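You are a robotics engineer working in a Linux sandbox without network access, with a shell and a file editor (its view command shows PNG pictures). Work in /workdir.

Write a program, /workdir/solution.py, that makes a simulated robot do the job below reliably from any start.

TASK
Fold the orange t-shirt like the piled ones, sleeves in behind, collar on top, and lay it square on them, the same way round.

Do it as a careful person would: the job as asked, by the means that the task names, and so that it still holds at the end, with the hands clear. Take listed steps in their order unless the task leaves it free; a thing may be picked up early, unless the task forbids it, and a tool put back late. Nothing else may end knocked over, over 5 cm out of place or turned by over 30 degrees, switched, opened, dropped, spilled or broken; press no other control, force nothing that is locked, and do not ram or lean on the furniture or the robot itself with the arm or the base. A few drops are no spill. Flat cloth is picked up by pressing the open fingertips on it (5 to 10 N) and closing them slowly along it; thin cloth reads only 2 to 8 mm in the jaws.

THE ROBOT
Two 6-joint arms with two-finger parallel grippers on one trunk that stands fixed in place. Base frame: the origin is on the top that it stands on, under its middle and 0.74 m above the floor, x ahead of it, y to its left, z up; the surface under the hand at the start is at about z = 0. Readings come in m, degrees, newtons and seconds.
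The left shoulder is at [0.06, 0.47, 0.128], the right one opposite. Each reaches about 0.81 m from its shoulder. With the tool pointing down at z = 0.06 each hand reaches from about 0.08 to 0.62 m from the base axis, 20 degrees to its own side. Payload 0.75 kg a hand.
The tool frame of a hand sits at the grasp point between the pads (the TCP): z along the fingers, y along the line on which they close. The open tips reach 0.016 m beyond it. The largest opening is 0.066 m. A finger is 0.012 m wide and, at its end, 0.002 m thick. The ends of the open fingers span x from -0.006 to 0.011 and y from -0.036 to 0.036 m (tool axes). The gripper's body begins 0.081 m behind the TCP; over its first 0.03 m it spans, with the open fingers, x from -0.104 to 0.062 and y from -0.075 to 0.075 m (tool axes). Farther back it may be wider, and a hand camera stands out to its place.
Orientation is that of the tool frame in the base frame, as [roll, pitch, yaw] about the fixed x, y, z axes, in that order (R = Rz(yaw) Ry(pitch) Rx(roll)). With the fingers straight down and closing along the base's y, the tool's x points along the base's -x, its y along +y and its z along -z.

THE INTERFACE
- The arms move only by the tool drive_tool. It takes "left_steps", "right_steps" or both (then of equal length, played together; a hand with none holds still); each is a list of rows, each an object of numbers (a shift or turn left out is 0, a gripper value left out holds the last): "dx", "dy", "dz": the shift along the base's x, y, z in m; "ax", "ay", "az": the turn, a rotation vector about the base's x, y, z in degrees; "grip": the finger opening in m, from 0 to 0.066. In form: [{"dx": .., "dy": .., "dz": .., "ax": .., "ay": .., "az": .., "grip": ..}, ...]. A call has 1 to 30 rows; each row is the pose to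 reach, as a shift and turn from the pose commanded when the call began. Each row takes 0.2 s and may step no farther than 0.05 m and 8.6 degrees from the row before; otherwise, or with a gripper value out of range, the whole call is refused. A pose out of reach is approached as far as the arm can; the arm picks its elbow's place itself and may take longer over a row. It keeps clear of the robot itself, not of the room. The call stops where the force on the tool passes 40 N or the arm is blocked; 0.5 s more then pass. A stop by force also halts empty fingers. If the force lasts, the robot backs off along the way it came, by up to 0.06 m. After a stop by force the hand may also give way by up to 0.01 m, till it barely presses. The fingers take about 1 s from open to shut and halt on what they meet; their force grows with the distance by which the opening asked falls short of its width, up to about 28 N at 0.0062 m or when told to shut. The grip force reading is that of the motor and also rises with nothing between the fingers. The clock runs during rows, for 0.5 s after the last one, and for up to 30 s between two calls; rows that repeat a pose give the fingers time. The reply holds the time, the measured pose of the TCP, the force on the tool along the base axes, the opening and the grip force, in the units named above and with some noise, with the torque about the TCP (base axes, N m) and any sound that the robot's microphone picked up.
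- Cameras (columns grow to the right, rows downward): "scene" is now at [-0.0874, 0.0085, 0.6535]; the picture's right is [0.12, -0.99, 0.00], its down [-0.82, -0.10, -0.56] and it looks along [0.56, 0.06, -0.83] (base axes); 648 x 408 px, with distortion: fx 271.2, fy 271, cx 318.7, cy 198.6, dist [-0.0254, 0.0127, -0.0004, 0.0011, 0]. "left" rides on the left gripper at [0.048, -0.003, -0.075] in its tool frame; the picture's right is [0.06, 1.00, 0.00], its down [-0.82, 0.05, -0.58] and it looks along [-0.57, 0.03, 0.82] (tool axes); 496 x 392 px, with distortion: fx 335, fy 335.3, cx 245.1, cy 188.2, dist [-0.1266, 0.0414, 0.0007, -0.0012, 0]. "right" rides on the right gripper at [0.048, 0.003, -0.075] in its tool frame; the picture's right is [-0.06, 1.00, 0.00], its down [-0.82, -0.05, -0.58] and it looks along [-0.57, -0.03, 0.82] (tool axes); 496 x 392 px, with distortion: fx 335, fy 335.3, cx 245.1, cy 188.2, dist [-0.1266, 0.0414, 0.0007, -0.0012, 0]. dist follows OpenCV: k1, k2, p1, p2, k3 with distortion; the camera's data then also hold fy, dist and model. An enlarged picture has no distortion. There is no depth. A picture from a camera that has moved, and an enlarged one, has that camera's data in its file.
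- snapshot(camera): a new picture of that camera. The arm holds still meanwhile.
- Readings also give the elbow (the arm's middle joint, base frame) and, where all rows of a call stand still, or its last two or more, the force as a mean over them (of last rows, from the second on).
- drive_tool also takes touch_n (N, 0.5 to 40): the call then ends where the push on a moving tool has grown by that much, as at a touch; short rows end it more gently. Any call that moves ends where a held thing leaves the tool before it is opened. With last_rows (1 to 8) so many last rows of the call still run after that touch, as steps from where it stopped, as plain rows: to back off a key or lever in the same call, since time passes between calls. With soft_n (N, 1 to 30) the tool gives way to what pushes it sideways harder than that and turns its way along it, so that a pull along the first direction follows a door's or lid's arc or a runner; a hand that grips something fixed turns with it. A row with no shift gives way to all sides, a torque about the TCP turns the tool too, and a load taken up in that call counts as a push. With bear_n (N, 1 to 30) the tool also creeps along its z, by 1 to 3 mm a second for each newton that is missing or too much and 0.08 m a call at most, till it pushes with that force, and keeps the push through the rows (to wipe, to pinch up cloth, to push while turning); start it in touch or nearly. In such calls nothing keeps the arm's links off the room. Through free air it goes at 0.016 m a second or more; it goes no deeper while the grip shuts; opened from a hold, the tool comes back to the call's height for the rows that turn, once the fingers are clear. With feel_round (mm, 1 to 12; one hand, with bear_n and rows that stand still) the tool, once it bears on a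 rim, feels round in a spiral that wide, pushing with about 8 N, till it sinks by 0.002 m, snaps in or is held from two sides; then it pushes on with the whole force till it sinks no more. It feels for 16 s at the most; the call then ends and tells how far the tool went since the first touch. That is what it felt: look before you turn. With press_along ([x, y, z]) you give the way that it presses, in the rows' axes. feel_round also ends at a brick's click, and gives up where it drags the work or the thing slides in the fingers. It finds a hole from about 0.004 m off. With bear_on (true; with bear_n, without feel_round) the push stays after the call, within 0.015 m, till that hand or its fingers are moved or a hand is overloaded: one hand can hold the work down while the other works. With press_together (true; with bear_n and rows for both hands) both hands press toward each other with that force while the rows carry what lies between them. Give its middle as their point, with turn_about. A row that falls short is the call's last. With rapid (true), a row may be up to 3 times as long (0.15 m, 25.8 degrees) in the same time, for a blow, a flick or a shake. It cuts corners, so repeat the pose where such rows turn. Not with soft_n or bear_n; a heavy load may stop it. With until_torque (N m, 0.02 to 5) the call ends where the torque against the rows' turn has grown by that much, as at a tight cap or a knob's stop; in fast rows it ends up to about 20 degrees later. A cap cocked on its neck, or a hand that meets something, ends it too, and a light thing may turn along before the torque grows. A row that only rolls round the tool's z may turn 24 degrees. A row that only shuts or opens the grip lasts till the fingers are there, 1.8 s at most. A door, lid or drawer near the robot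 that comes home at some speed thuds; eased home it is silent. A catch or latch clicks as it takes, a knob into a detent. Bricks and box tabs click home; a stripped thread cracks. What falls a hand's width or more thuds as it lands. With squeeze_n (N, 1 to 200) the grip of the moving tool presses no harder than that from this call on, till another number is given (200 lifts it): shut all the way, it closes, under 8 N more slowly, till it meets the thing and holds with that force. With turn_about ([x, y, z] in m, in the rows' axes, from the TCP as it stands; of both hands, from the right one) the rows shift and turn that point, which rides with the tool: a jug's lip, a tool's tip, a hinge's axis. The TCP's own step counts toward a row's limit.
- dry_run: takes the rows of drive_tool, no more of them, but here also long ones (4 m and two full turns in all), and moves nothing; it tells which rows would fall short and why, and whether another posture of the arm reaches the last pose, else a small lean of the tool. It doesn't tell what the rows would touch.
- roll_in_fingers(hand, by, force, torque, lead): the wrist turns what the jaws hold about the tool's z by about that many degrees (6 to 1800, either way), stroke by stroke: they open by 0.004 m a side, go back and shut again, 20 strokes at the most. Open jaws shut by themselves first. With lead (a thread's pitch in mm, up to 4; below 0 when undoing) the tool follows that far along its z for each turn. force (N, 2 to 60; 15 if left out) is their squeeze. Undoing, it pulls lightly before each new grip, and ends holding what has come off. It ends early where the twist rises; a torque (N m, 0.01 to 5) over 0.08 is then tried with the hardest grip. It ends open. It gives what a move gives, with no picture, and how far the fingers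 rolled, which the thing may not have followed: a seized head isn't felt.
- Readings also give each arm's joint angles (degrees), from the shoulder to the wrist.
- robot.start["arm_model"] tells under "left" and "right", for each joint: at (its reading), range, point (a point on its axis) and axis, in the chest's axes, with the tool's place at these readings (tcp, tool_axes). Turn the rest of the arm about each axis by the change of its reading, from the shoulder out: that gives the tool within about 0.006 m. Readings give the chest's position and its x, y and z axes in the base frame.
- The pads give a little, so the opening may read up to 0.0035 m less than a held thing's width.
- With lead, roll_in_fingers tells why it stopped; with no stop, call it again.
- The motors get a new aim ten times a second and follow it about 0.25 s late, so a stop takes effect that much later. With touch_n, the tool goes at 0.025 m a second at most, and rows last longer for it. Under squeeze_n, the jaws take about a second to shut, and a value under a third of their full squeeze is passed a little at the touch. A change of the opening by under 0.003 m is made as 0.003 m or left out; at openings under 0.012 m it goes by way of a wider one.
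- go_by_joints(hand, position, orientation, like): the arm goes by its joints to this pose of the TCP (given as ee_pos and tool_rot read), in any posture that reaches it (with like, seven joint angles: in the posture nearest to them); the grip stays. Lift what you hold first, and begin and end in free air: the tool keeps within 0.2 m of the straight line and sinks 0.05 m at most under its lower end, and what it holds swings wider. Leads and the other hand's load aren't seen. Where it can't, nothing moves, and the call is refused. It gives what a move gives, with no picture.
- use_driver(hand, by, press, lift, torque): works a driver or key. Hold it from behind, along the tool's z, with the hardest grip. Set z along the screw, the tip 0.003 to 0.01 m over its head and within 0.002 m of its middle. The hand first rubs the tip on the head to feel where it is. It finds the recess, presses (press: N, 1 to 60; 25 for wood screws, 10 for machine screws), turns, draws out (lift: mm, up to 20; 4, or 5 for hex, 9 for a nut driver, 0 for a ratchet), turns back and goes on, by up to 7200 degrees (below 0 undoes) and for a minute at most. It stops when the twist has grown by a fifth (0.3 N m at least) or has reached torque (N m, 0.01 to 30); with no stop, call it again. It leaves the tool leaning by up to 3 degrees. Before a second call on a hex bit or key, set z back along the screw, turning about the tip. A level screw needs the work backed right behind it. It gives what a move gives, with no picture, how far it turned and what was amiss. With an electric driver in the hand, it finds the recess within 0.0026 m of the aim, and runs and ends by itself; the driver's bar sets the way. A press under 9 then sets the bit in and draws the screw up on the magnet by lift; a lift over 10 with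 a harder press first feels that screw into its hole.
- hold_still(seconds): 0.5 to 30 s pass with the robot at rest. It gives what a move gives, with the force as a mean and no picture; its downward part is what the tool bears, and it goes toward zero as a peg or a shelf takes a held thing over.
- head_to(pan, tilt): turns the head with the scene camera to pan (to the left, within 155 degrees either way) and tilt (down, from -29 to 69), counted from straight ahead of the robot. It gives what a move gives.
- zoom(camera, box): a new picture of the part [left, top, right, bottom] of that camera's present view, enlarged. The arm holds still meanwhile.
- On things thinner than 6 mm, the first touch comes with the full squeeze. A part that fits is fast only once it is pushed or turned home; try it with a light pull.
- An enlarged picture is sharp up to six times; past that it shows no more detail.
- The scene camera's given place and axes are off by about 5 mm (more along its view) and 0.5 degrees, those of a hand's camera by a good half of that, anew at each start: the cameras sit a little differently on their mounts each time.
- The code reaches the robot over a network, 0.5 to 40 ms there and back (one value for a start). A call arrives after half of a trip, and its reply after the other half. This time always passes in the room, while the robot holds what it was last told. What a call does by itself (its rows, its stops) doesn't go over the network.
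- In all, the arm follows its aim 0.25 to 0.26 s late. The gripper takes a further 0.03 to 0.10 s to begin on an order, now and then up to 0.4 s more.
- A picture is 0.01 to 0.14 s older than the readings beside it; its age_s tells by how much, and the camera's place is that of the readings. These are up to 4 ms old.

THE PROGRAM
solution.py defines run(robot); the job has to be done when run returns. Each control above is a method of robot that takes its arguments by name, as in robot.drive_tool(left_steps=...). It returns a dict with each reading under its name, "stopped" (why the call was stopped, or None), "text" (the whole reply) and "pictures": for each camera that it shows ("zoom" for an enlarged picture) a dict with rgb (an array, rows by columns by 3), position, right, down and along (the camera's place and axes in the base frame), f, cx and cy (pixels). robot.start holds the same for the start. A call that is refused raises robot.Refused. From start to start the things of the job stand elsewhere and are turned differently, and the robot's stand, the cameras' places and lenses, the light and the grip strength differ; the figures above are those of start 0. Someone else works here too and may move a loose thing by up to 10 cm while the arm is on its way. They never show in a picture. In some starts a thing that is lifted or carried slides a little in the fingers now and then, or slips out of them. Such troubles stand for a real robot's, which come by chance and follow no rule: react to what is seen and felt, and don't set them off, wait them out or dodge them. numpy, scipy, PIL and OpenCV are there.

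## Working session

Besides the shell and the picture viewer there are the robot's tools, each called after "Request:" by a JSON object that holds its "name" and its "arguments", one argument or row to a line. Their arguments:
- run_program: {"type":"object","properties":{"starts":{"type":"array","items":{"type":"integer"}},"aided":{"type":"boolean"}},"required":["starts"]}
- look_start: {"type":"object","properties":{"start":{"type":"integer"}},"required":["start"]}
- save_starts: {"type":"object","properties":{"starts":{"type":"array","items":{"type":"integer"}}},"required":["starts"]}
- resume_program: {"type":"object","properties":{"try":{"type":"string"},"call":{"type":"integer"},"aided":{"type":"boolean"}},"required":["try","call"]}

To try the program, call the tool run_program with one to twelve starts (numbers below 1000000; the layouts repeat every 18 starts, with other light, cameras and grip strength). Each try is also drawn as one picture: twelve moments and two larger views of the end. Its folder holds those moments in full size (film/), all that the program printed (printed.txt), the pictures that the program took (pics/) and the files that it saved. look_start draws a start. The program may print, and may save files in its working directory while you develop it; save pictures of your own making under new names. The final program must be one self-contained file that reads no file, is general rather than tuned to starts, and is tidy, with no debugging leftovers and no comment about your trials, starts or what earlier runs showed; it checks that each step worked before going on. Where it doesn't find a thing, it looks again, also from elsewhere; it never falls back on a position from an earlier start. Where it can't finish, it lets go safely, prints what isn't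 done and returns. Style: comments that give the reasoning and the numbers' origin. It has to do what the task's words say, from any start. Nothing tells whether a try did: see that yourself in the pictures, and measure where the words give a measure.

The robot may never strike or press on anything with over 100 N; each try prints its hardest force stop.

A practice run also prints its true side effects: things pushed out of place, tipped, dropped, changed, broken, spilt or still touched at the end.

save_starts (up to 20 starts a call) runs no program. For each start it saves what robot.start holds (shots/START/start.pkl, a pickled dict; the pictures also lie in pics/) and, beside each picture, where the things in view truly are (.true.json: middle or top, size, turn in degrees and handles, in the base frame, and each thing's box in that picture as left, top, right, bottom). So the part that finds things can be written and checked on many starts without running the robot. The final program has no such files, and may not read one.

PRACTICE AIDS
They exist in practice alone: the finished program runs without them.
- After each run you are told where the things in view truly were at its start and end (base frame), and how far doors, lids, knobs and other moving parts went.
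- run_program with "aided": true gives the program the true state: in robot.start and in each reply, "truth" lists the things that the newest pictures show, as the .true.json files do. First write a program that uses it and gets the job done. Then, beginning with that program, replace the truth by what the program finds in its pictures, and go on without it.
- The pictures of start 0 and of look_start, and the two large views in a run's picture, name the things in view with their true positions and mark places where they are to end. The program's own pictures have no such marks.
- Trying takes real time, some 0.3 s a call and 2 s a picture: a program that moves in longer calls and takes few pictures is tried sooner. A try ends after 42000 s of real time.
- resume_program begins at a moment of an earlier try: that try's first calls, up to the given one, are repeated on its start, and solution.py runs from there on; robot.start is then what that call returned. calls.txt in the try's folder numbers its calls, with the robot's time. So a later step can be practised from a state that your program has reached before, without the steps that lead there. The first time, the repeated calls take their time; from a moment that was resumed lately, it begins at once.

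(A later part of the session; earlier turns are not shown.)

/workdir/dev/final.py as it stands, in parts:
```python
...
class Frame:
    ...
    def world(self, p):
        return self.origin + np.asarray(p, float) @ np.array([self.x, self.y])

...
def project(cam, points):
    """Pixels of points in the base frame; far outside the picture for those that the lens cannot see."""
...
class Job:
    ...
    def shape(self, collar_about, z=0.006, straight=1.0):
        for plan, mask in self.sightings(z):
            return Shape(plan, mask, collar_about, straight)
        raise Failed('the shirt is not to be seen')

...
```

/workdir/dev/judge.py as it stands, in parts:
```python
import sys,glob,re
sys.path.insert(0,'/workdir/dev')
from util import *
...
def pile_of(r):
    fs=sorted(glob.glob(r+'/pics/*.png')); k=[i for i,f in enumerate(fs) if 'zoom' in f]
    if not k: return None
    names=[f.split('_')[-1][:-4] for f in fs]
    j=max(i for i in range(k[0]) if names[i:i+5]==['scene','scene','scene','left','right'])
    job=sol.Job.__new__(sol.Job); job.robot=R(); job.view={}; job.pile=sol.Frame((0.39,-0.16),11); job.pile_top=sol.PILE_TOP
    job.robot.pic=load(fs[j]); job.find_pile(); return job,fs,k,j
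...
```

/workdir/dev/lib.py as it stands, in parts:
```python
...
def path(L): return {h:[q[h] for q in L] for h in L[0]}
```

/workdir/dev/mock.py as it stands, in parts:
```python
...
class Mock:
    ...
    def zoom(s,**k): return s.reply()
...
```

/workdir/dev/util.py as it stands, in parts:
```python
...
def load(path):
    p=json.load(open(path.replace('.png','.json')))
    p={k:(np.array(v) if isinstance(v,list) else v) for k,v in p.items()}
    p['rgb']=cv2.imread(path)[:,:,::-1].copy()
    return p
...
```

View /workdir/runs/034_start164/film.png

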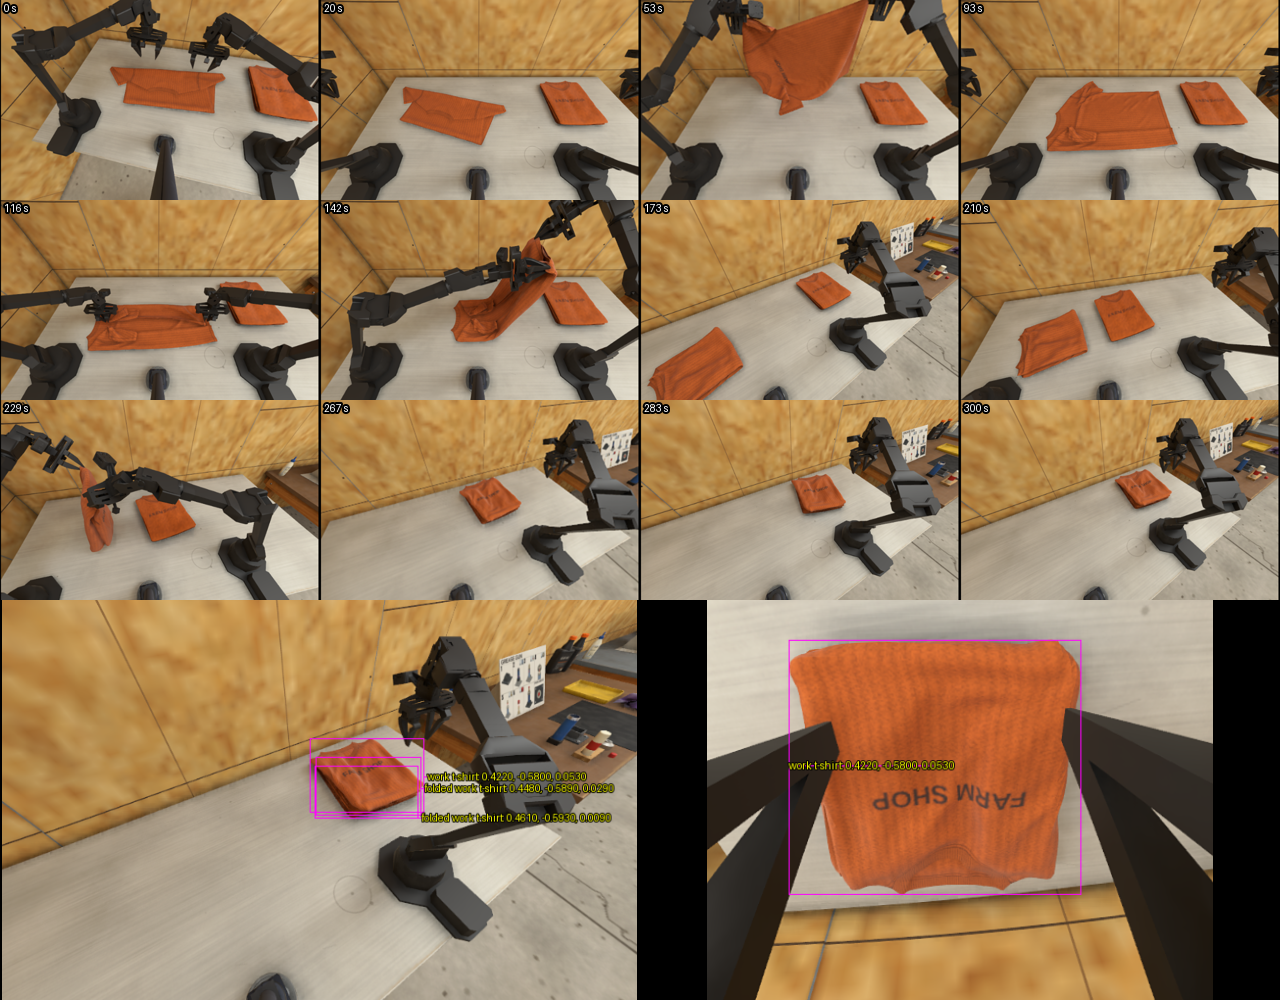

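View /workdir/view/r.png

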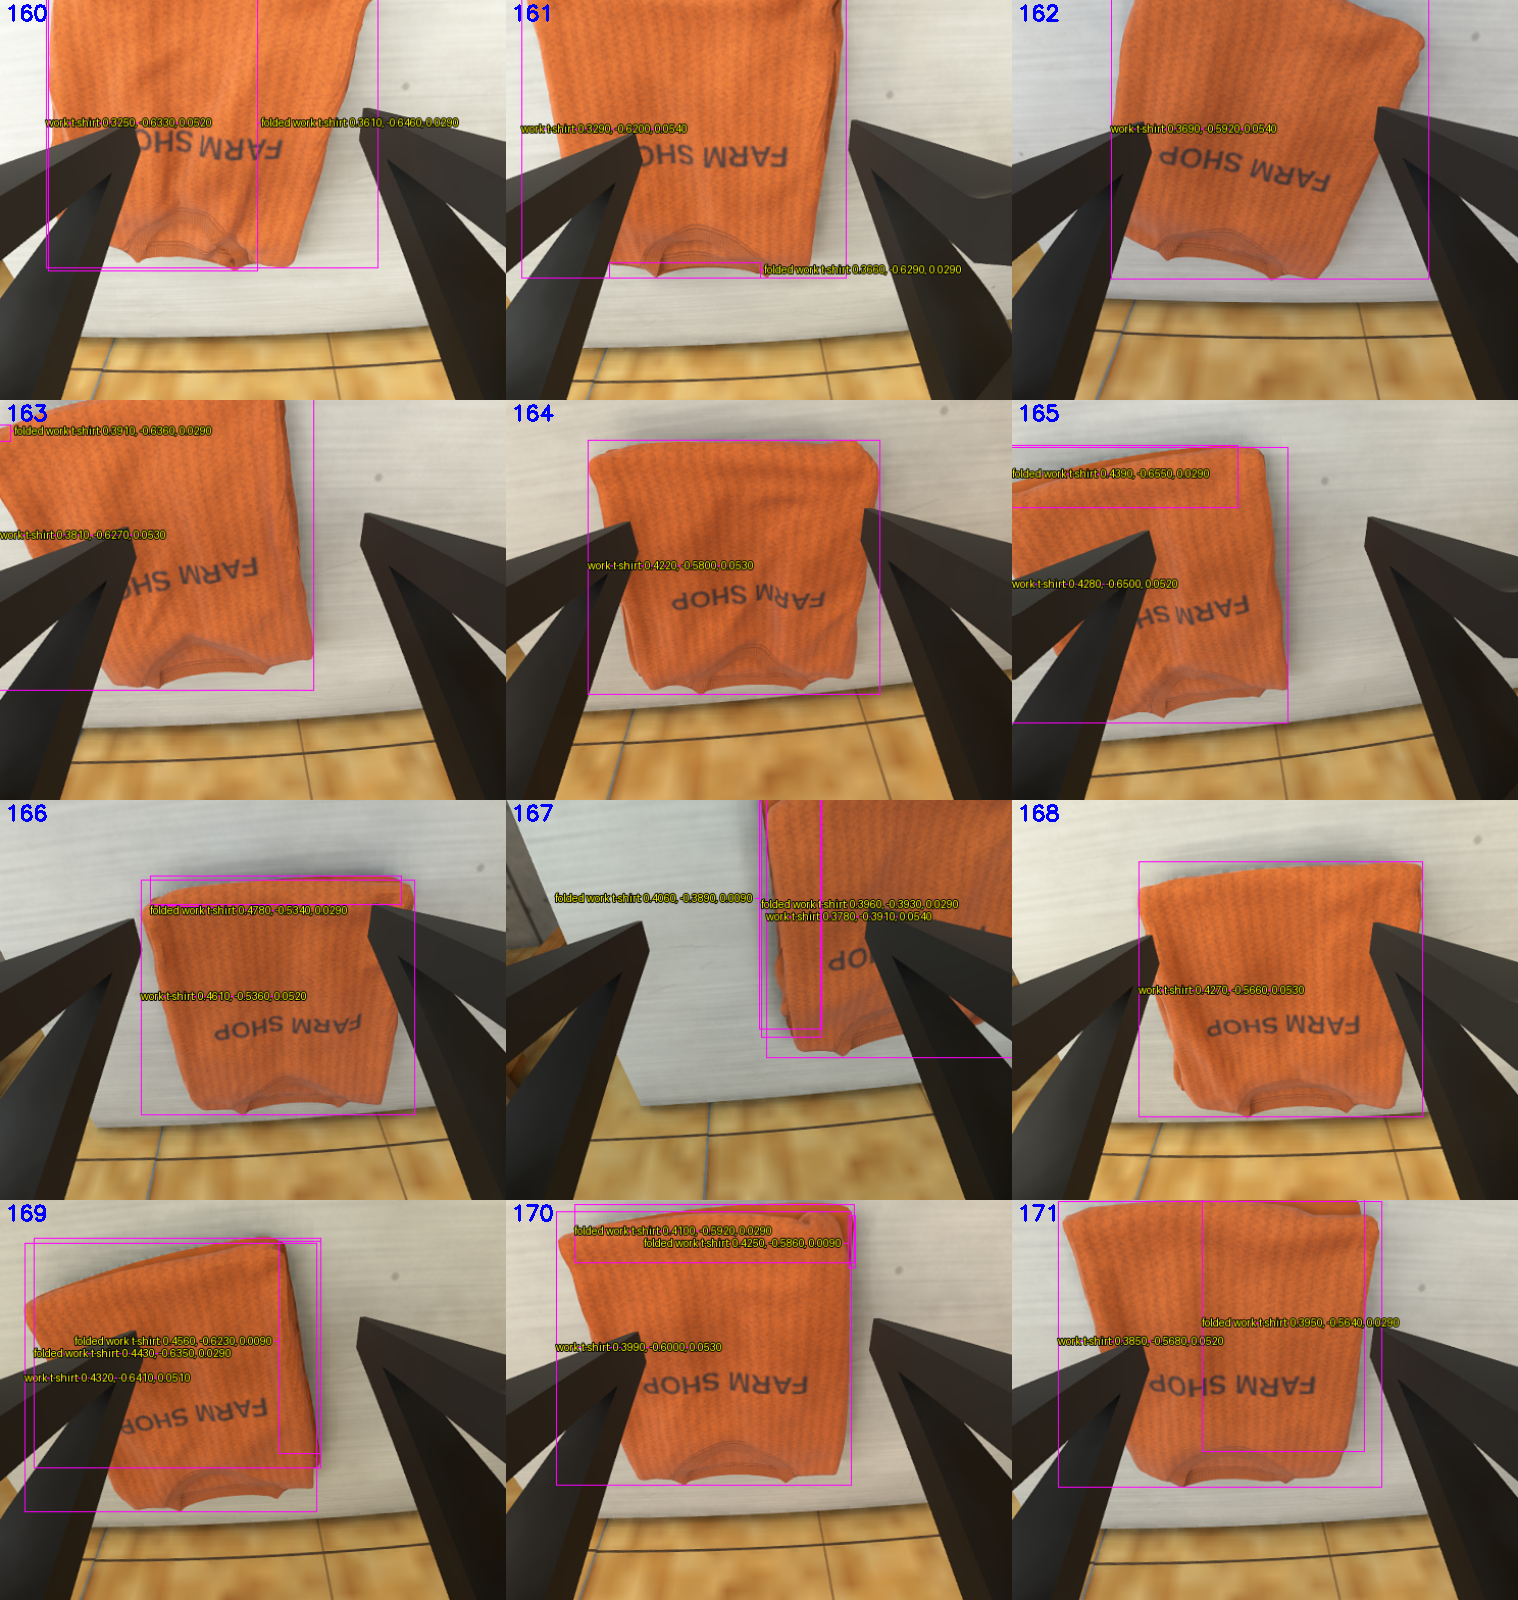

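```bash
cd /workdir; sed -n 1,58p solution.py; sed -n 575,660p solution.py; sed -n 1119,1255p solution.py
```

```text
"""Fold the loose t-shirt like the piled ones and lay it square on them.

The shirt is hung by one long side and laid out on its front, both sides are folded in over its back and the hem is folded up. The
packet is then lifted by its folded end and laid over onto the pile, which brings the collar on top. Only one hand reaches the pile
where it stands, so it is pushed to where both do, and pushed back afterwards.

Lengths are in metres and angles in degrees, in the base frame unless a Frame is named. "Near" and "far" are as seen from the robot.
"""
import functools
import re

import cv2
import numpy as np
from scipy import ndimage, optimize
from scipy.spatial.transform import Rotation, Slerp

HANDS = ('left', 'right')
UP = np.array([0.0, 0.0, 1.0])
PRESS_DOWN = [0, 0, -1]

# The arm, from its description and its model: TCP to fingertips, TCP to wrist, the length of a link, and the farthest that the wrist
# may be from the shoulder with the elbow still a little bent.
TIP, WRIST, LINK, REACH = 0.016, 0.2, 0.303, 0.575
# The corner of a fingertip on the camera's side, in tool axes.
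CORNER = np.array([0.0075, 0.0, TIP])
# Cloth is pinched up with 5 to 10 N on the fingertips. The thinnest reads about 2 mm in the jaws, so far less means that they are empty.
PINCH_FORCE, EMPTY = 7, 0.0008
# The eight layers at the packet's folded end read 6 to 9 mm when just taken; less means that a flap is not among them.
FULL_BITE = 0.0055

# The share of a picture's bright tones under which the black robot stays, and the one that table and cloth keep even in deep shade.
DARK, SHADE = 0.42, 0.2

# The shape of this kind of shirt. LOOSE: its outline as it is left lying, in three panels with its back up; the origin is its right
# shoulder. PILED: the outline of a folded one about its middle, x toward the collar. HEAD: how far its upper edge lies below the
# collar's tips, by distance from the centre line.
LOOSE = np.array([(0.122, -0.158), (0.151, -0.142), (0.125, 0.334), (0.111, 0.421), (0.103, 0.580), (0.080, 0.584),
                  (-0.033, 0.490), (-0.019, 0.445), (-0.146, 0.432), (-0.140, -0.073), (0.055, -0.096), (0.095, -0.151)])
PILED = np.array([(0.163, 0.084), (0.146, 0.102), (0.142, 0.13), (0.132, 0.137), (-0.182, 0.134), (-0.182, -0.138), (0.135, -0.141),
                  (0.145, -0.133), (0.149, -0.08), (0.165, -0.063), (0.152, -0.03), (0.148, 0.01), (0.151, 0.05)])
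HEAD = np.array([(0.04, 0.022), (0.077, 0.0), (0.093, 0.017), (0.14, 0.036)])
SHIRT_WIDTH, SHIRT_LENGTH, COLLAR_HALF = 0.497, 0.69, 0.077
# The pile: half its width, the x of its folded end and of its collar's tips, and its height without and with the new shirt.
PILE_SIDE, PILE_FOOT, PILE_TIPS, PILE_TOP, PILE_FULL = 0.143, -0.182, 0.165, 0.039, 0.06
# The widths to fold to: the pile's at the shoulders, and less at the hem, which has to stay hidden under them.
TOP_WIDTH, HEM_WIDTH = 0.282, 0.264
# How far from the shoulder the near sleeve is held, and how far from the folded end the packet is.
SLEEVE_GRIP, FOOT_GRIP = 0.095, 0.036


class Failed(Exception):
    """The job cannot go on."""


class Again(Failed):
    """The step went wrong in a way that letting go and looking again may cure."""


        cam = self.robot.snapshot(camera=hand)['pictures'][hand]
        self.view[hand] = dict(cam, position=cam['position'] + self.arms.rot(hand).apply(self.mount[hand]))
        return Plan(self.view[hand], z, point - 0.14, point + 0.14, 0.001)

    def find_pile(self):
        """Measure the pile. The outline that faces the camera is the lowest shirt's rounded edge; the rest is the edge of its top."""
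        # At first it is told from the loose shirt by being the patch of cloth far to the right.
        near = np.array([0.4, -0.6]) if self.pile is None else self.pile.origin
        angles = np.arange(-30, 31, 15) if self.pile is None else self.pile.angle + np.array([-15, 0, 15])
        for pan in (0.6 * azimuth(near), azimuth(near), 0.3 * azimuth(near)):
            self.robot.head_to(pan=pan, tilt=46)
            cam = self.scene()
            plans = Plan(cam, 0.012), Plan(cam, self.pile_top)
            masks = [min(plan.blobs(), key=lambda b: np.linalg.norm(plan.xy[b].mean(0) - near), default=None) for plan in plans]
            if masks[0] is None or masks[1] is None:
                continue
            masks = [plan.trimmed(mask) for plan, mask in zip(plans, masks)]
            low, top = plans[0].rim(masks[0], True), plans[1].rim(masks[1], False)
            centre = plans[1].xy[masks[1]].mean(0)
            fit, share = fit_outline(PILED, np.r_[low, top], angles, centre, np.r_[np.ones(len(low)), np.full(len(top), 0.25)])
            if share > 0.45:
                self.pile, self.sight = fit, (plans[0], masks[0])
                self.top_shirt = fit_outline(PILED, top, [fit.angle], centre)[0] or fit
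                return self.pile
        raise Failed('the pile cannot be made out')

    def sightings(self, z):
        """From one head position after another, the map and the mask of the largest patch of cloth that is not the pile."""
        for pan in (0, 20, -15):
            self.robot.head_to(pan=pan, tilt=50)
            plan = Plan(self.scene(), z)
            blobs = [b for b in plan.blobs() if np.linalg.norm(plan.xy[b].mean(0) - self.pile.origin) > 0.2]
            if blobs:
                self.sight = plan, max(blobs, key=np.sum)
                yield self.sight

    def loose_shirt(self):
        for plan, mask in self.sightings(0.006):
            frame, share = fit_outline(LOOSE, plan.rim(mask), range(-60, 61, 30), plan.xy[mask].mean(0))
            if share > 0.7:
                return frame
        raise Failed('the loose shirt cannot be made out')

    def shape(self, collar_about, z=0.006, straight=1.0):
        for plan, mask in self.sightings(z):
            return Shape(plan, mask, collar_about, straight)
        raise Failed('the shirt is not to be seen')

    def half_folded(self):
        """The shirt with its far side still spread. That side is straight for 0.33 from the hem."""
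        return self.shape(90, straight=0.33)

    def packet(self, collar_about):
        shape = self.shape(collar_about, 0.012)
        if not 0.3 < shape.length < 0.42:
            raise Failed('the shirt is not folded to the size of the pile')
        return shape

    def on_pile(self, pile):
        """The y of the laid shirt's left and right side and the place of its collar, in the pile's frame; None for what is hidden."""
        cam = self.view['scene']
        corners = project(cam, np.array([at(pile.world((x, y)), PILE_FULL) for x in (-0.23, 0.23) for y in (-0.22, 0.22)]))
        box = np.clip([corners.min(0), corners.max(0)], 0, cam['rgb'].shape[1::-1])
        cam = self.robot.zoom(camera='scene', box=[int(v) for v in box.ravel()])['pictures']['zoom']
        plan = Plan(cam, PILE_FULL, pile.origin - 0.3, pile.origin + 0.3, 0.001)
        sides = []
        for sign in (1, -1):
            found = plan.trace(np.arange(0.02, 0.101, 0.01), lambda x: pile.world((x, sign * PILE_SIDE)), sign * pile.y, 0.06, 0.09)
            sides.append(sign * (PILE_SIDE + np.median(found[:, 1])) if len(found) >= 4 else None)
        across = np.arange(-0.15, 0.151, 0.004)
        head = 0.15 + np.array([plan.edge(pile.world((0.15, y)), pile.x, 0.06, 0.06) for y in across], float)
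        collar = find_collar(across, np.nan_to_num(head, nan=0.09))[::-1] if np.isfinite(head).mean() > 0.6 else None
        return *sides, collar

    def unmoved(self):
        """Just before a touch: has cloth appeared beside the thing last measured, where the table was bare?"""
        before, mask = self.sight
        distance = ndimage.distance_transform_edt(~mask) * before.step
        bare = before.seen & (ndimage.distance_transform_edt(~before.cloth) * before.step > 0.008) & (distance < 0.1)
        new = ndimage.binary_opening(Plan(self.scene(), before.z).cloth & bare, iterations=1)
        # That area is a shift of 0.012 of the shortest side, less the 0.008 left for noise.
        if new.sum() * before.step ** 2 > 0.0012:
            raise Again('something was moved while the arm was on its way')

    # ------------------------------------------------------------ handling

    def aside(self):
        """Slide the packet to the left, to leave the middle to the pile. The right hand still reaches its folded end there."""
        goal = Frame((0.305, 0.262), 13)
        for distance, angle in ((0.02, 4), (0.04, 9), (0.05, 12)):
            frame = self.packet(95).frame
            if frame.near(goal, distance, angle):
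                return
            self.slide(frame, goal, {'left': (0.06, 0.095), 'right': (-0.06, -0.12)}, 0.018)

    def fetch(self):
        self.move_pile(in_reach_of_both)

    def place(self):
        """Lift the packet by its folded end and lay it over onto the pile, collar first, which turns its front up."""
        arms, sign = self.arms, {'left': 1, 'right': -1}
        self.find_pile()
        pile, shape, grips = self.top_shirt, self.packet(103), {}
        # Bites 0.05 from the sides hold the flaps shut. The grippers' long sides then face each other, so the hands lean apart;
        # turned askew, both do so nearer to their shoulders. The packet's sides lie in the hands' shade.
        askew = 10
        for h, apart in zip(HANDS, (18, 24)):
            yaw = shape.frame.angle + 90 + sign[h] * 90 + askew
            grips[h] = Grip(shape.on_foot(sign[h], 0.05), -shape.frame.y, leaned(pointing(yaw), apart, yaw), shape.outward(sign[h]),
                            margin=0.05, deep=FOOT_GRIP, tilt=12, inset=0.025, dark=SHADE)
        self.grasp(grips)
        misshapen = min(arms.width(h) for h in HANDS) < FULL_BITE
        start = Frame((arms.tip('left') + arms.tip('right')) / 2, shape.frame.angle)
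        span = np.linalg.norm(arms.tip('left') - arms.tip('right'))
        lean = {h: np.degrees(np.arcsin(-sign[h] * arms.rot(h).apply(UP)[:2] @ start.x)) for h in HANDS}
        hang = shape.length - FOOT_GRIP

        def tips(where, y, z, tilt=0.0, part=1.0):
            """Hands across a Frame, tilted about the fold. As the packet rises they part by 0.01 and lean out to keep it spread."""
            poses = {}
            for h in HANDS:
                inward = where.angle + 90 + sign[h] * 90
                wish = leaned(leaned(pointing(inward), lean[h] + part * 12, inward), tilt, where.angle - 90)
                position, rot = arms.pose(h, at(where.world((sign[h] * (span + part * 0.01) / 2, y)), z), wish)
                poses[h] = position, rot * Rotation.from_euler('z', -askew, degrees=True)
            return poses

        high = hang + PILE_TOP + 0.035
        self.carry([tips(start, 0.01, 0.06, 0, 0), tips(start, 0.035, 0.17, 0, 0.3), tips(start, 0.05, 0.28, 0, 0.6),
                    tips(start, 0.05, high)])
        # The arm hides too much of the pile now for a fine measure, but not for seeing that it has been moved.
        before = self.pile
        if not self.find_pile().near(before, 0.02, 6):
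            pile = self.top_shirt
        self.pile_top = PILE_FULL
        # The packet is swung in from the left and trails, so it is aimed a little to the right. Laying it again loosens the flaps,
        # so that is done only where it lands so far off that an edge may miss the 0.025 allowed.
        hanging, sideways = Frame(start.world((0, 0.05)), start.angle), -0.01
        for allowed in (0.021, 0.025, np.inf):
            # The bite takes up 0.009 of its depth. A miss, measured 0.22 from the hands, is partly a shift and partly a turn.
            end = Frame(pile.world((PILE_FOOT + FOOT_GRIP - 0.009, 0.4 * sideways)), pile.angle + 90 + np.degrees(0.6 * sideways / 0.22))
            # The collar is set down 0.025 too far out, so that the last of the laying draws the shirt taut.
            first = Frame(end.world((0, -hang - 0.025)), end.angle)
            self.carry([tips(hanging.toward(first, f), 0, high) for f in (0.25, 0.5, 0.75, 1)], 0.15)
            over = lambda x, z: tips(end, -x, PILE_TOP + z, 16)
            down = [over(hang + 0.015, hang + 0.005), over(0.83 * hang, 0.9 * hang), over(0.52 * hang, 0.63 * hang),
                    over(0.2 * hang, 0.31 * hang), over(0.035, 0.06)]
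            self.carry(down, 0.12)
            self.carry([over(-self.beyond_foot(pile), 0.018)], 0.1)
            # Where the shirt falls short of a side the pile shows instead, so the miss is told by the overhang. What overhangs on both
            # sides is width, which no second laying cures.
            left, right, _ = self.on_pile(pile)
            if None in (left, right) or min(abs(left + right), max(left, -right) - PILE_SIDE) < allowed:
                break
            # Merely hanging it again takes out over half of the miss.
            self.carry([*down[::-1], tips(first, 0, high)], 0.12)
            hanging, sideways = first, float(np.clip(sideways - 0.42 * (left + right + 0.003), -0.03, 0.03))
        if misshapen:
            self.draw_taut(pile.y)
        self.release(at(-0.035 * pile.x, 0.006))
        left, right, collar = self.on_pile(pile)
        if len(known([left, right, collar])) < 3:
            raise Failed('it cannot be made out there')
        if np.abs([left - PILE_SIDE, right + PILE_SIDE, collar[0] - PILE_TIPS, collar[1] - (left + right) / 2]).max() > 0.025:
            raise Failed('its sides or its collar are more than 0.025 m off')

    def draw_taut(self, leftward):
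        """Part the hands until the fold between them is taut, since a slack one would be left in a pleat."""
        arms = self.arms
        pull = lambda: np.subtract(arms.last['right_wrist_force'], arms.last['left_wrist_force'])[:2] @ leftward / 2
        rows = lambda by: [dict(zip(('dx', 'dy'), map(float, by * leftward)))] * 3
        before = pull()
        for _ in range(4):
            arms.drive({'left': rows(0.006), 'right': rows(-0.006)})
            # About half of these 8 N is the joints' friction.
            if pull() - before > 8:
                break
        # The other half stretches the cloth, which would spring back into wrinkles if it were let go like that.
        arms.drive({'left': rows(-0.01), 'right': rows(0.01)})

    def beyond_foot(self, pile):
        """How much farther out the hands' own cameras see the pile's foot, which takes out the errors of the arms' readings."""
        found = []
        for h, sign in zip(HANDS, (1, -1)):
            plan = self.close_up(h, pile.world((PILE_FOOT, sign * 0.11)), 0.03)
            foot = plan.trace(np.arange(0.07, 0.125, 0.01), lambda y: pile.world((PILE_FOOT, sign * y)), -pile.x, 0.03, 0.035)
            found.append(np.median(foot[:, 1]) if len(foot) else None)
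        return np.mean(known(found) or [0.0])

    def restore(self):
        """Push the pile back: well within the 0.05 and 30 degrees allowed, and closer in y, which the camera tells less surely."""
        if self.home:
            self.move_pile(around(self.home, 0.032, 0.023, 19))

    def attempt(self, step):
        for tries_left in (2, 1, 0):
            try:
                return step()
            except Again as why:
                if not tries_left:
                    raise
                print(f'Beginning {step.__name__} again: {why}.')
                self.let_go()

    def achieve(self, aim, *steps):
        """Take the steps in turn; where one fails, let go and say so."""
        try:
            for step in steps:
                self.attempt(step)
        # A shirt too crumpled to measure leaves the fits without data, which numpy reports with these errors.
        except (Failed, self.robot.Refused, ValueError, IndexError, TypeError) as why:
            print(f'Not done: {aim}; {why}.')
            self.let_go()
        else:
            print(f'Done: {aim}.')


def run(robot):
    job = Job(robot)
    job.park()
    job.achieve('fold the shirt and lay it square on the pile', job.make_room, job.first_side, job.smooth, job.second_side,
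                job.line_up, job.halve, job.aside, job.fetch, job.place)
    job.achieve('leave the pile in its place', job.restore)
```

```bash
cd /workdir; cat > dev/band.py << 'EOF'
import sys,glob,re
sys.path.insert(0,'/workdir/dev')
from util import *
import final as sol
from judge import pile_of
# band.py runno starts: piled shirt before (left) and laid shirt after (right), with the +-2.5 cm band
no=sys.argv[1]; ims=[]; res=0.00075
for n in sys.argv[2].split(','):
    r=f'/workdir/runs/{no}_start{n}'; job,fs,k,j=pile_of(r); pile=job.top_shirt
    X,Y=np.meshgrid(np.arange(0.21,-0.23,-res),np.arange(0.2,-0.2,-res),indexing='ij')
    for f,z in ((fs[k[-1]],0.055),):
        cam=load(f)
        uv=np.nan_to_num(project(cam,np.dstack([pile.world(np.stack([X,Y],-1)),np.full_like(X,z)])),nan=-10).astype(np.float32)
        im=cv2.remap(cam['rgb'],uv[...,0],uv[...,1],cv2.INTER_CUBIC)[:,:,::-1].copy()
        o=np.array([((0.2-y)/res,(0.21-x)/res) for x,y in sol.PILED]).astype(np.int32)
        m=np.zeros(im.shape[:2],np.uint8); cv2.fillPoly(m,[o],1); q=int(0.025/res)
        for mm,col in ((m,(255,0,0)),(cv2.dilate(m,np.ones((2*q+1,2*q+1))),(0,160,0)),(cv2.erode(m,np.ones((2*q+1,2*q+1))),(0,160,0))):
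            cv2.drawContours(im,cv2.findContours(mm,cv2.RETR_EXTERNAL,cv2.CHAIN_APPROX_NONE)[0],-1,col,1)
        cv2.putText(im,n,(5,20),0,0.7,(255,0,0),2); ims.append(im)
while len(ims)%3: ims.append(np.zeros_like(ims[0]))
cv2.imwrite('/workdir/view/b.png',np.vstack([np.hstack(ims[i:i+3]) for i in range(0,len(ims),3)]))
EOF
timeout 200 python dev/band.py 034 164,167,170,171,160,161
```

```text
(no output)
```

View /workdir/view/b.png

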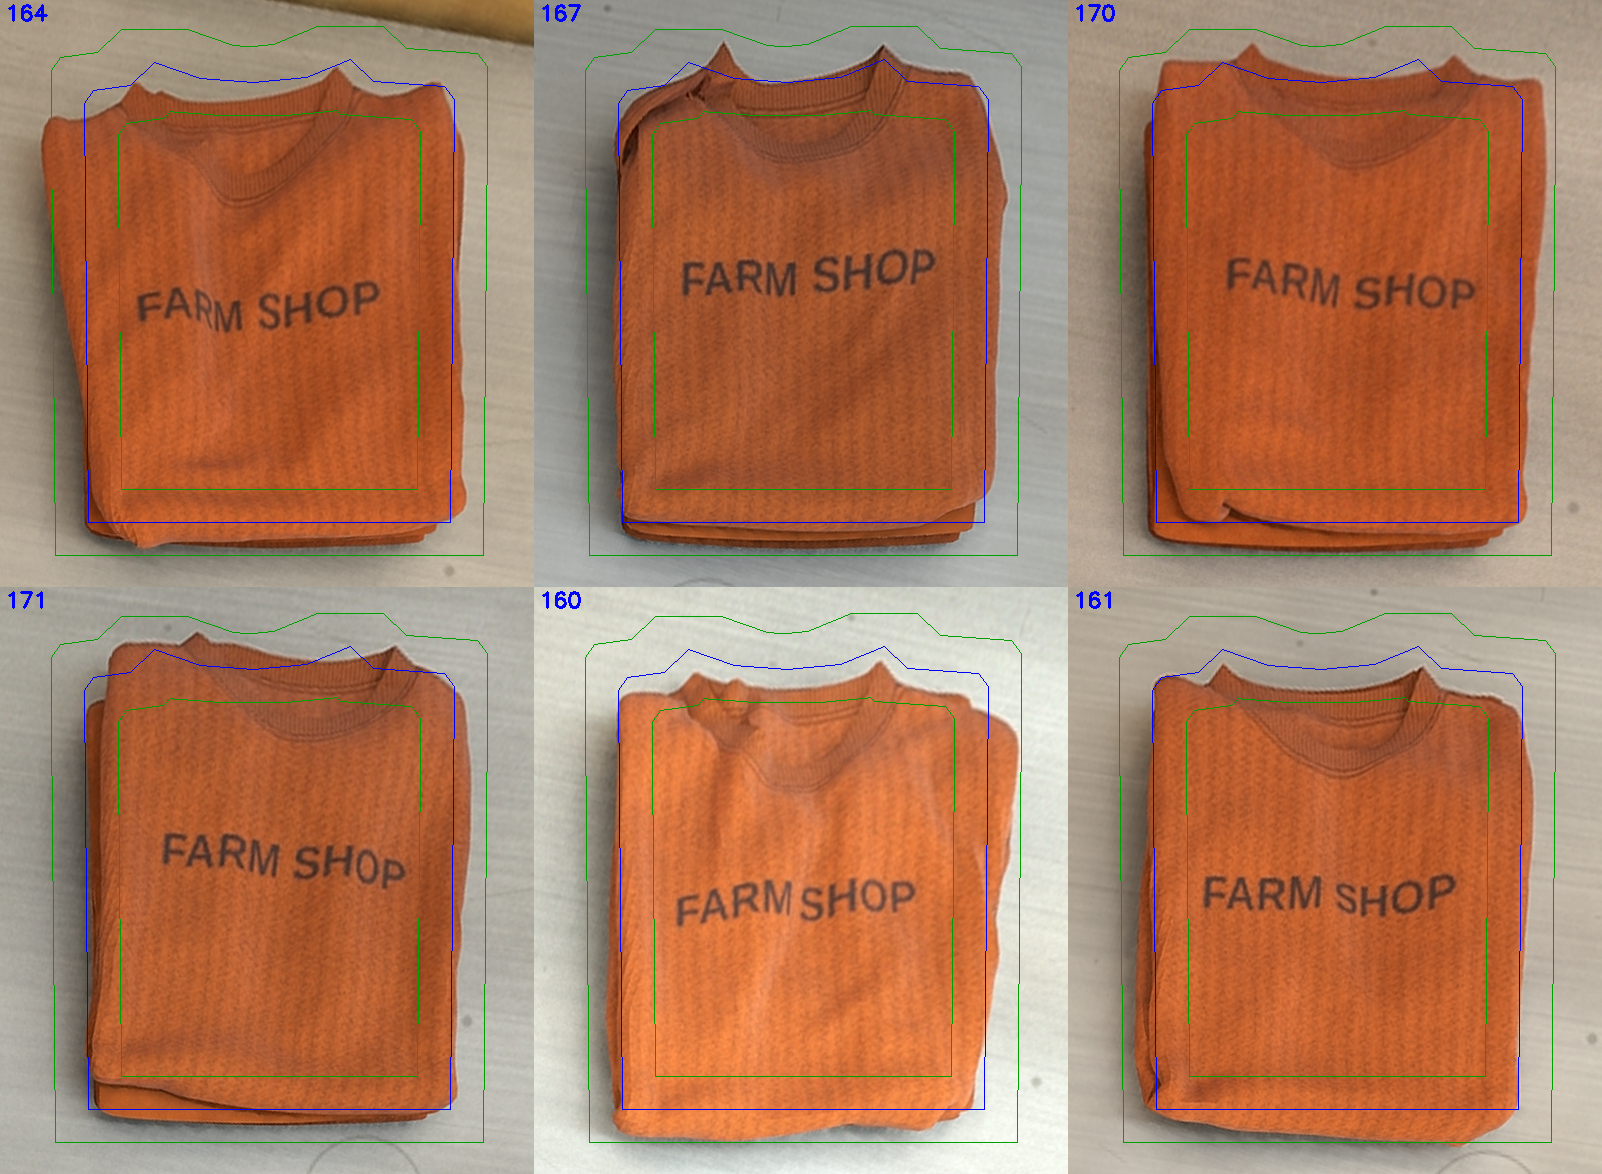

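```bash
cd /workdir; python - << 'EOF'
import glob,cv2,numpy as np
ims=[]
for r in ('033_start157','034_start167'):
    fs=sorted(glob.glob(f'runs/{r}/pics/*zoom.png')); im=cv2.imread(fs[-1]); print(im.shape)
    H,W=im.shape[:2]; c=im[:,W//2-H*55//100:W//2+H*55//100]; c=cv2.resize(c,(880,800),interpolation=cv2.INTER_CUBIC); cv2.putText(c,r,(5,25),0,0.9,(255,0,0),2); ims.append(c)
cv2.imwrite('view/c.png',np.hstack(ims))
EOF
ls runs/034_start167/pics | tail -30; ls -la --time-style=full-iso runs/034_start*/film.png runs/034_start*/solution.py runs/034_start*/printed.txt | awk '{print $7,$9}' | sort | head -40
```

```text
(411, 648, 3)
(411, 648, 3)
212_right.json
212_right.png
220_scene.json
220_scene.png
223_left.json
223_left.png
224_right.json
224_right.png
226_zoom.json
226_zoom.png
232_zoom.json
232_zoom.png
234_scene.json
234_scene.png
236_scene.json
236_scene.png
247_scene.json
247_scene.png
249_scene.json
249_scene.png
256_scene.json
256_scene.png
258_scene.json
258_scene.png
265_scene.json
265_scene.png
267_scene.json
267_scene.png
274_scene.json
274_scene.png
00:00:00.000000000 runs/034_start160/film.png
00:00:00.000000000 runs/034_start161/film.png
00:00:00.000000000 runs/034_start162/film.png
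00:00:00.000000000 runs/034_start163/film.png
00:00:00.000000000 runs/034_start164/film.png
00:00:00.000000000 runs/034_start165/film.png
00:00:00.000000000 runs/034_start166/film.png
00:00:00.000000000 runs/034_start167/film.png
00:00:00.000000000 runs/034_start168/film.png
00:00:00.000000000 runs/034_start169/film.png
00:00:00.000000000 runs/034_start170/film.png
00:00:00.000000000 runs/034_start171/film.png
20:41:58.826243570 runs/034_start165/solution.py
20:42:00.719670897 runs/034_start169/solution.py
20:42:01.342045580 runs/034_start163/solution.py
20:42:01.475347872 runs/034_start167/solution.py
20:42:01.591988061 runs/034_start170/solution.py
20:42:02.065984867 runs/034_start162/solution.py
20:42:19.999988733 runs/034_start171/solution.py
20:42:25.523885679 runs/034_start166/solution.py
20:42:28.033270839 runs/034_start168/solution.py
20:42:29.258110666 runs/034_start164/solution.py
20:42:29.912903207 runs/034_start160/solution.py
20:42:32.021939742 runs/034_start161/solution.py
23:09:37.608311741 runs/034_start169/printed.txt
23:09:43.492311956 runs/034_start168/printed.txt
23:10:11.676312986 runs/034_start170/printed.txt
23:12:14.400317472 runs/034_start165/printed.txt
23:12:32.436318131 runs/034_start161/printed.txt
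23:13:02.012319212 runs/034_start164/printed.txt
23:13:08.140319436 runs/034_start163/printed.txt
23:15:39.188324956 runs/034_start171/printed.txt
23:16:26.064326670 runs/034_start166/printed.txt
23:16:31.656326874 runs/034_start162/printed.txt
23:19:02.796332398 runs/034_start160/printed.txt
23:19:06.208332523 runs/034_start167/printed.txt
```

View /workdir/view/c.png

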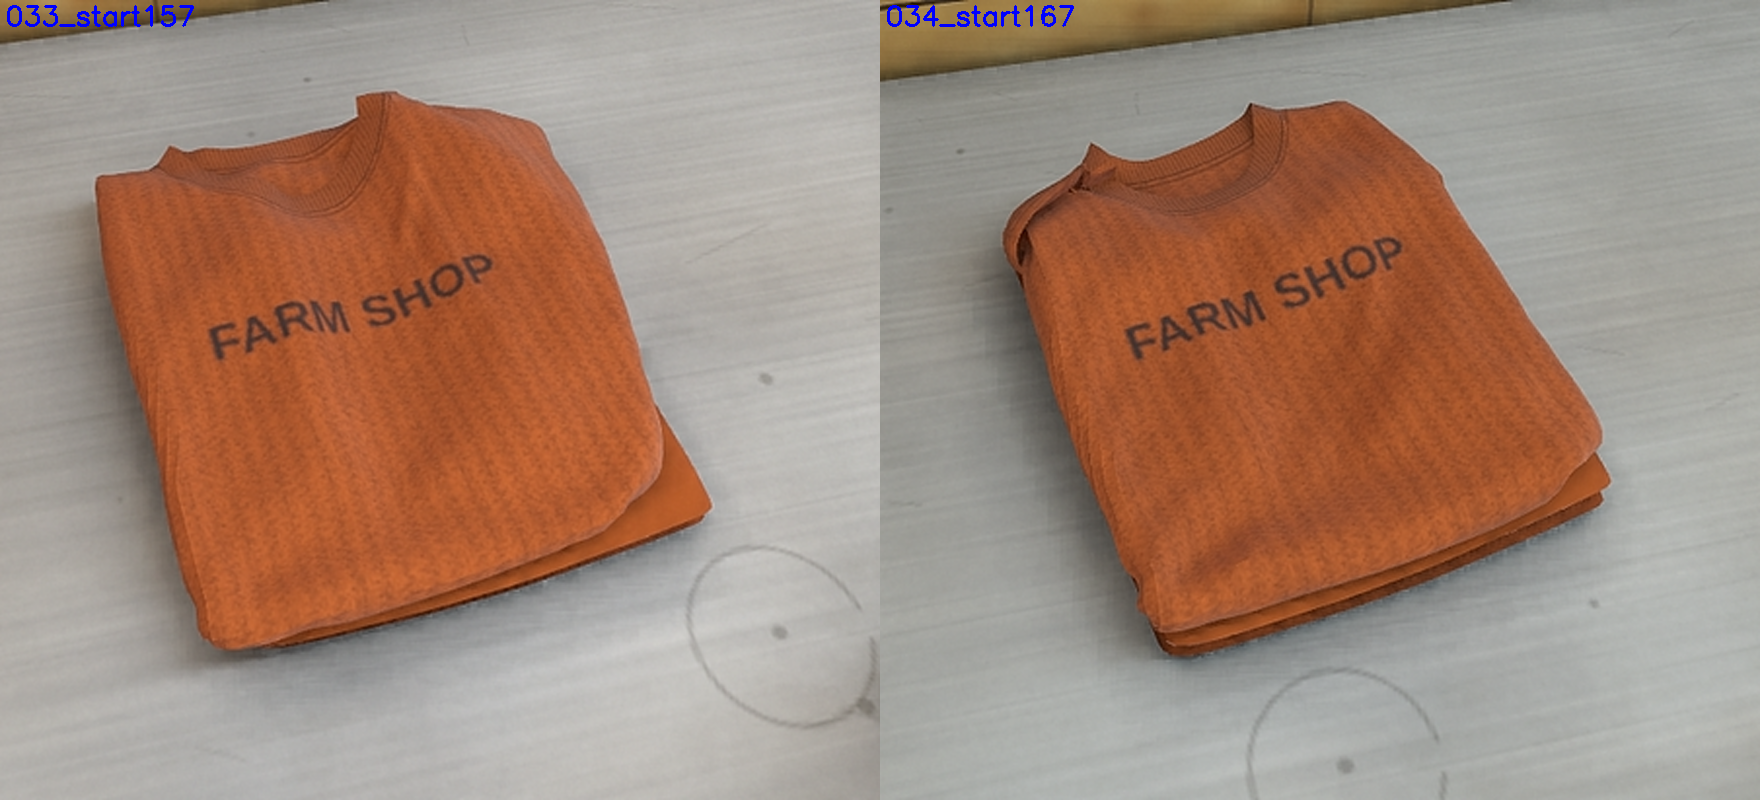

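```bash
cd /workdir; sed -n 799,832p solution.py; for n in 160 161 162 163 164 165 166 167 168 169 170 171; do z=$(ls runs/034_start$n/pics/*zoom.png | xargs -n1 basename | cut -d_ -f1 | tr '\n' ' '); echo $n zooms $z; done; for r in $(ls runs | cut -d_ -f1 | sort -u | tail -16); do python - << EOF
import glob,os,time
ds=glob.glob('/workdir/runs/${r}_*')
try:
    a=min(os.path.getmtime(d+'/solution.py') for d in ds); b=[os.path.getmtime(d+'/printed.txt') for d in ds if os.path.exists(d+'/printed.txt')]
    print('${r}',len(ds),[os.path.basename(d) for d in ds][:1],round((min(b)-a)/60),round((max(b)-a)/60),'min')
except Exception as e: print('${r}',e)
EOF
done
```

```text
    def carry(self, path, speed=0.2):
        arms = self.arms
        # A stop with the cloth still in the fingers is passing: the last stop is made for once more.
        for stops in (path, path[-1:]):
            stopped = arms.follow(stops, speed=speed)
            if any(arms.width(h) < EMPTY for h in path[0]):
                raise Again('the cloth slipped out of the fingers')
            if not stopped:
                return
        raise Again(stopped)

    def release(self, sweep=None):
        """Let go. With sweep, the half-open fingers first leave toward the cloth's edge, which strokes the bite out flat."""
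        arms = self.arms
        arms.still(HANDS, [{'grip': 0.035 if sweep is None else 0.02}])
        if sweep is None:
            back = {h: arms.tip(h) - arms.rot(h).apply(0.05 * UP) + 0.02 * UP for h in HANDS}
            arms.follow([{h: arms.pose(h, back[h], arms.rot(h), (1, 1)) for h in HANDS}], grip=0.035)
        else:
            arms.follow([arms.shifted(HANDS, sweep)], speed=0.1)
            arms.follow([arms.shifted(HANDS, 0.06 * UP)], grip=0.035)
        self.park()

    def let_go(self):
        """Set down whatever is held and take the hands away."""
        arms = self.arms
        lower = {h: arms.pose(h, at(arms.tip(h), min(arms.tip(h)[2], 0.1)), arms.rot(h), (1, 1))
                 for h in HANDS if EMPTY < arms.width(h) < 0.011}
        if lower:
            arms.follow([lower], speed=0.15)
        self.release()

    # ------------------------------------------------------------ moving the pile

160 zooms 194 202 208
161 zooms 198 204
162 zooms 194 200
163 zooms 210 216
164 zooms 198 204
165 zooms 188 194
166 zooms 205 211
167 zooms 226 232
168 zooms 205 211
169 zooms 193 199
170 zooms 191 197
171 zooms 203 209
019 12 ['019_start5'] 0 0 min
020 12 ['020_start110'] 0 0 min
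021 12 ['021_start122'] 0 172 min
022 12 ['022_start127'] 66 130 min
023 1 ['023_start124'] 29 29 min
024 1 ['024_start124'] 10 10 min
025 12 ['025_start137'] 113 141 min
026 1 ['026_start144'] 67 67 min
027 1 ['027_start139'] 58 58 min
028 1 ['028_start139'] 6 6 min
029 1 ['029_start144'] 5 5 min
030 1 ['030_start144'] 5 5 min
031 1 ['031_start139'] 3 3 min
032 1 ['032_start139'] 73 73 min
033 10 ['033_start152'] 162 173 min
034 12 ['034_start167'] 148 157 min
```

```bash
cd /workdir; for n in 164 161 162; do z=$(ls runs/034_start$n/pics/*zoom.png | xargs -n1 basename | cut -d_ -f1 | head -1); echo == $n $z; grep -n "" runs/034_start$n/calls.txt | sed -n "$((10#$z-3)),$((10#$z+9))p" | cut -c1-330; done
```

```text
== 164 198
195:195 267.2 s snapshot
196:196 270.1 s drive_tool
197:197 270.2 s snapshot
198:198 271.6 s drive_tool
199:199 273.1 s drive_tool
200:200 274.2 s drive_tool
201:201 277.3 s drive_tool
202:202 278.7 s drive_tool
203:203 282.3 s drive_tool
204:204 283.4 s head_to
205:205 283.4 s snapshot
206:206 287.0 s drive_tool
207:207 287.0 s snapshot
== 161 198
195:195 273.4 s snapshot
196:196 276.7 s drive_tool
197:197 276.7 s snapshot
198:198 278.4 s drive_tool
199:199 279.9 s drive_tool
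200:200 284.1 s drive_tool
201:201 285.4 s drive_tool
202:202 288.8 s drive_tool
203:203 289.9 s head_to
204:204 289.9 s snapshot
== 162 194
191:191 268.7 s drive_tool
192:192 269.8 s head_to
193:193 269.9 s snapshot
194:194 273.3 s drive_tool
195:195 273.3 s snapshot
196:196 274.7 s drive_tool
197:197 276.2 s drive_tool
198:198 277.3 s drive_tool
199:199 281.4 s drive_tool
200:200 282.8 s drive_tool
201:201 286.5 s drive_tool
202:202 287.6 s head_to
203:203 287.6 s snapshot
```

```bash
cd /workdir; python - << 'EOF'
import glob,cv2,numpy as np
rows=[]
for n in (164,161,165):
    fs=sorted(glob.glob(f'runs/034_start{n}/pics/*zoom.png')); k=int(fs[-2].split('/')[-1][:3]); ims=[]
    hand=[f for f in sorted(glob.glob(f'runs/034_start{n}/pics/*.png')) if k-4<=int(f.split('/')[-1][:3])<k and ('left' in f or 'right' in f)]
    for f in hand[-2:]+fs[-2:]:
        im=cv2.imread(f); H,W=im.shape[:2]
        if 'zoom' in f: im=im[:,W//2-H*6//10:W//2+H*6//10]
        im=cv2.resize(im,(480,400)); cv2.putText(im,f'{n} '+f.split('/')[-1],(5,20),0,0.6,(255,0,0),2); ims.append(im)
    rows.append(np.hstack(ims))
cv2.imwrite('view/c.png',np.vstack(rows))
EOF
```

```text
(no output)
```

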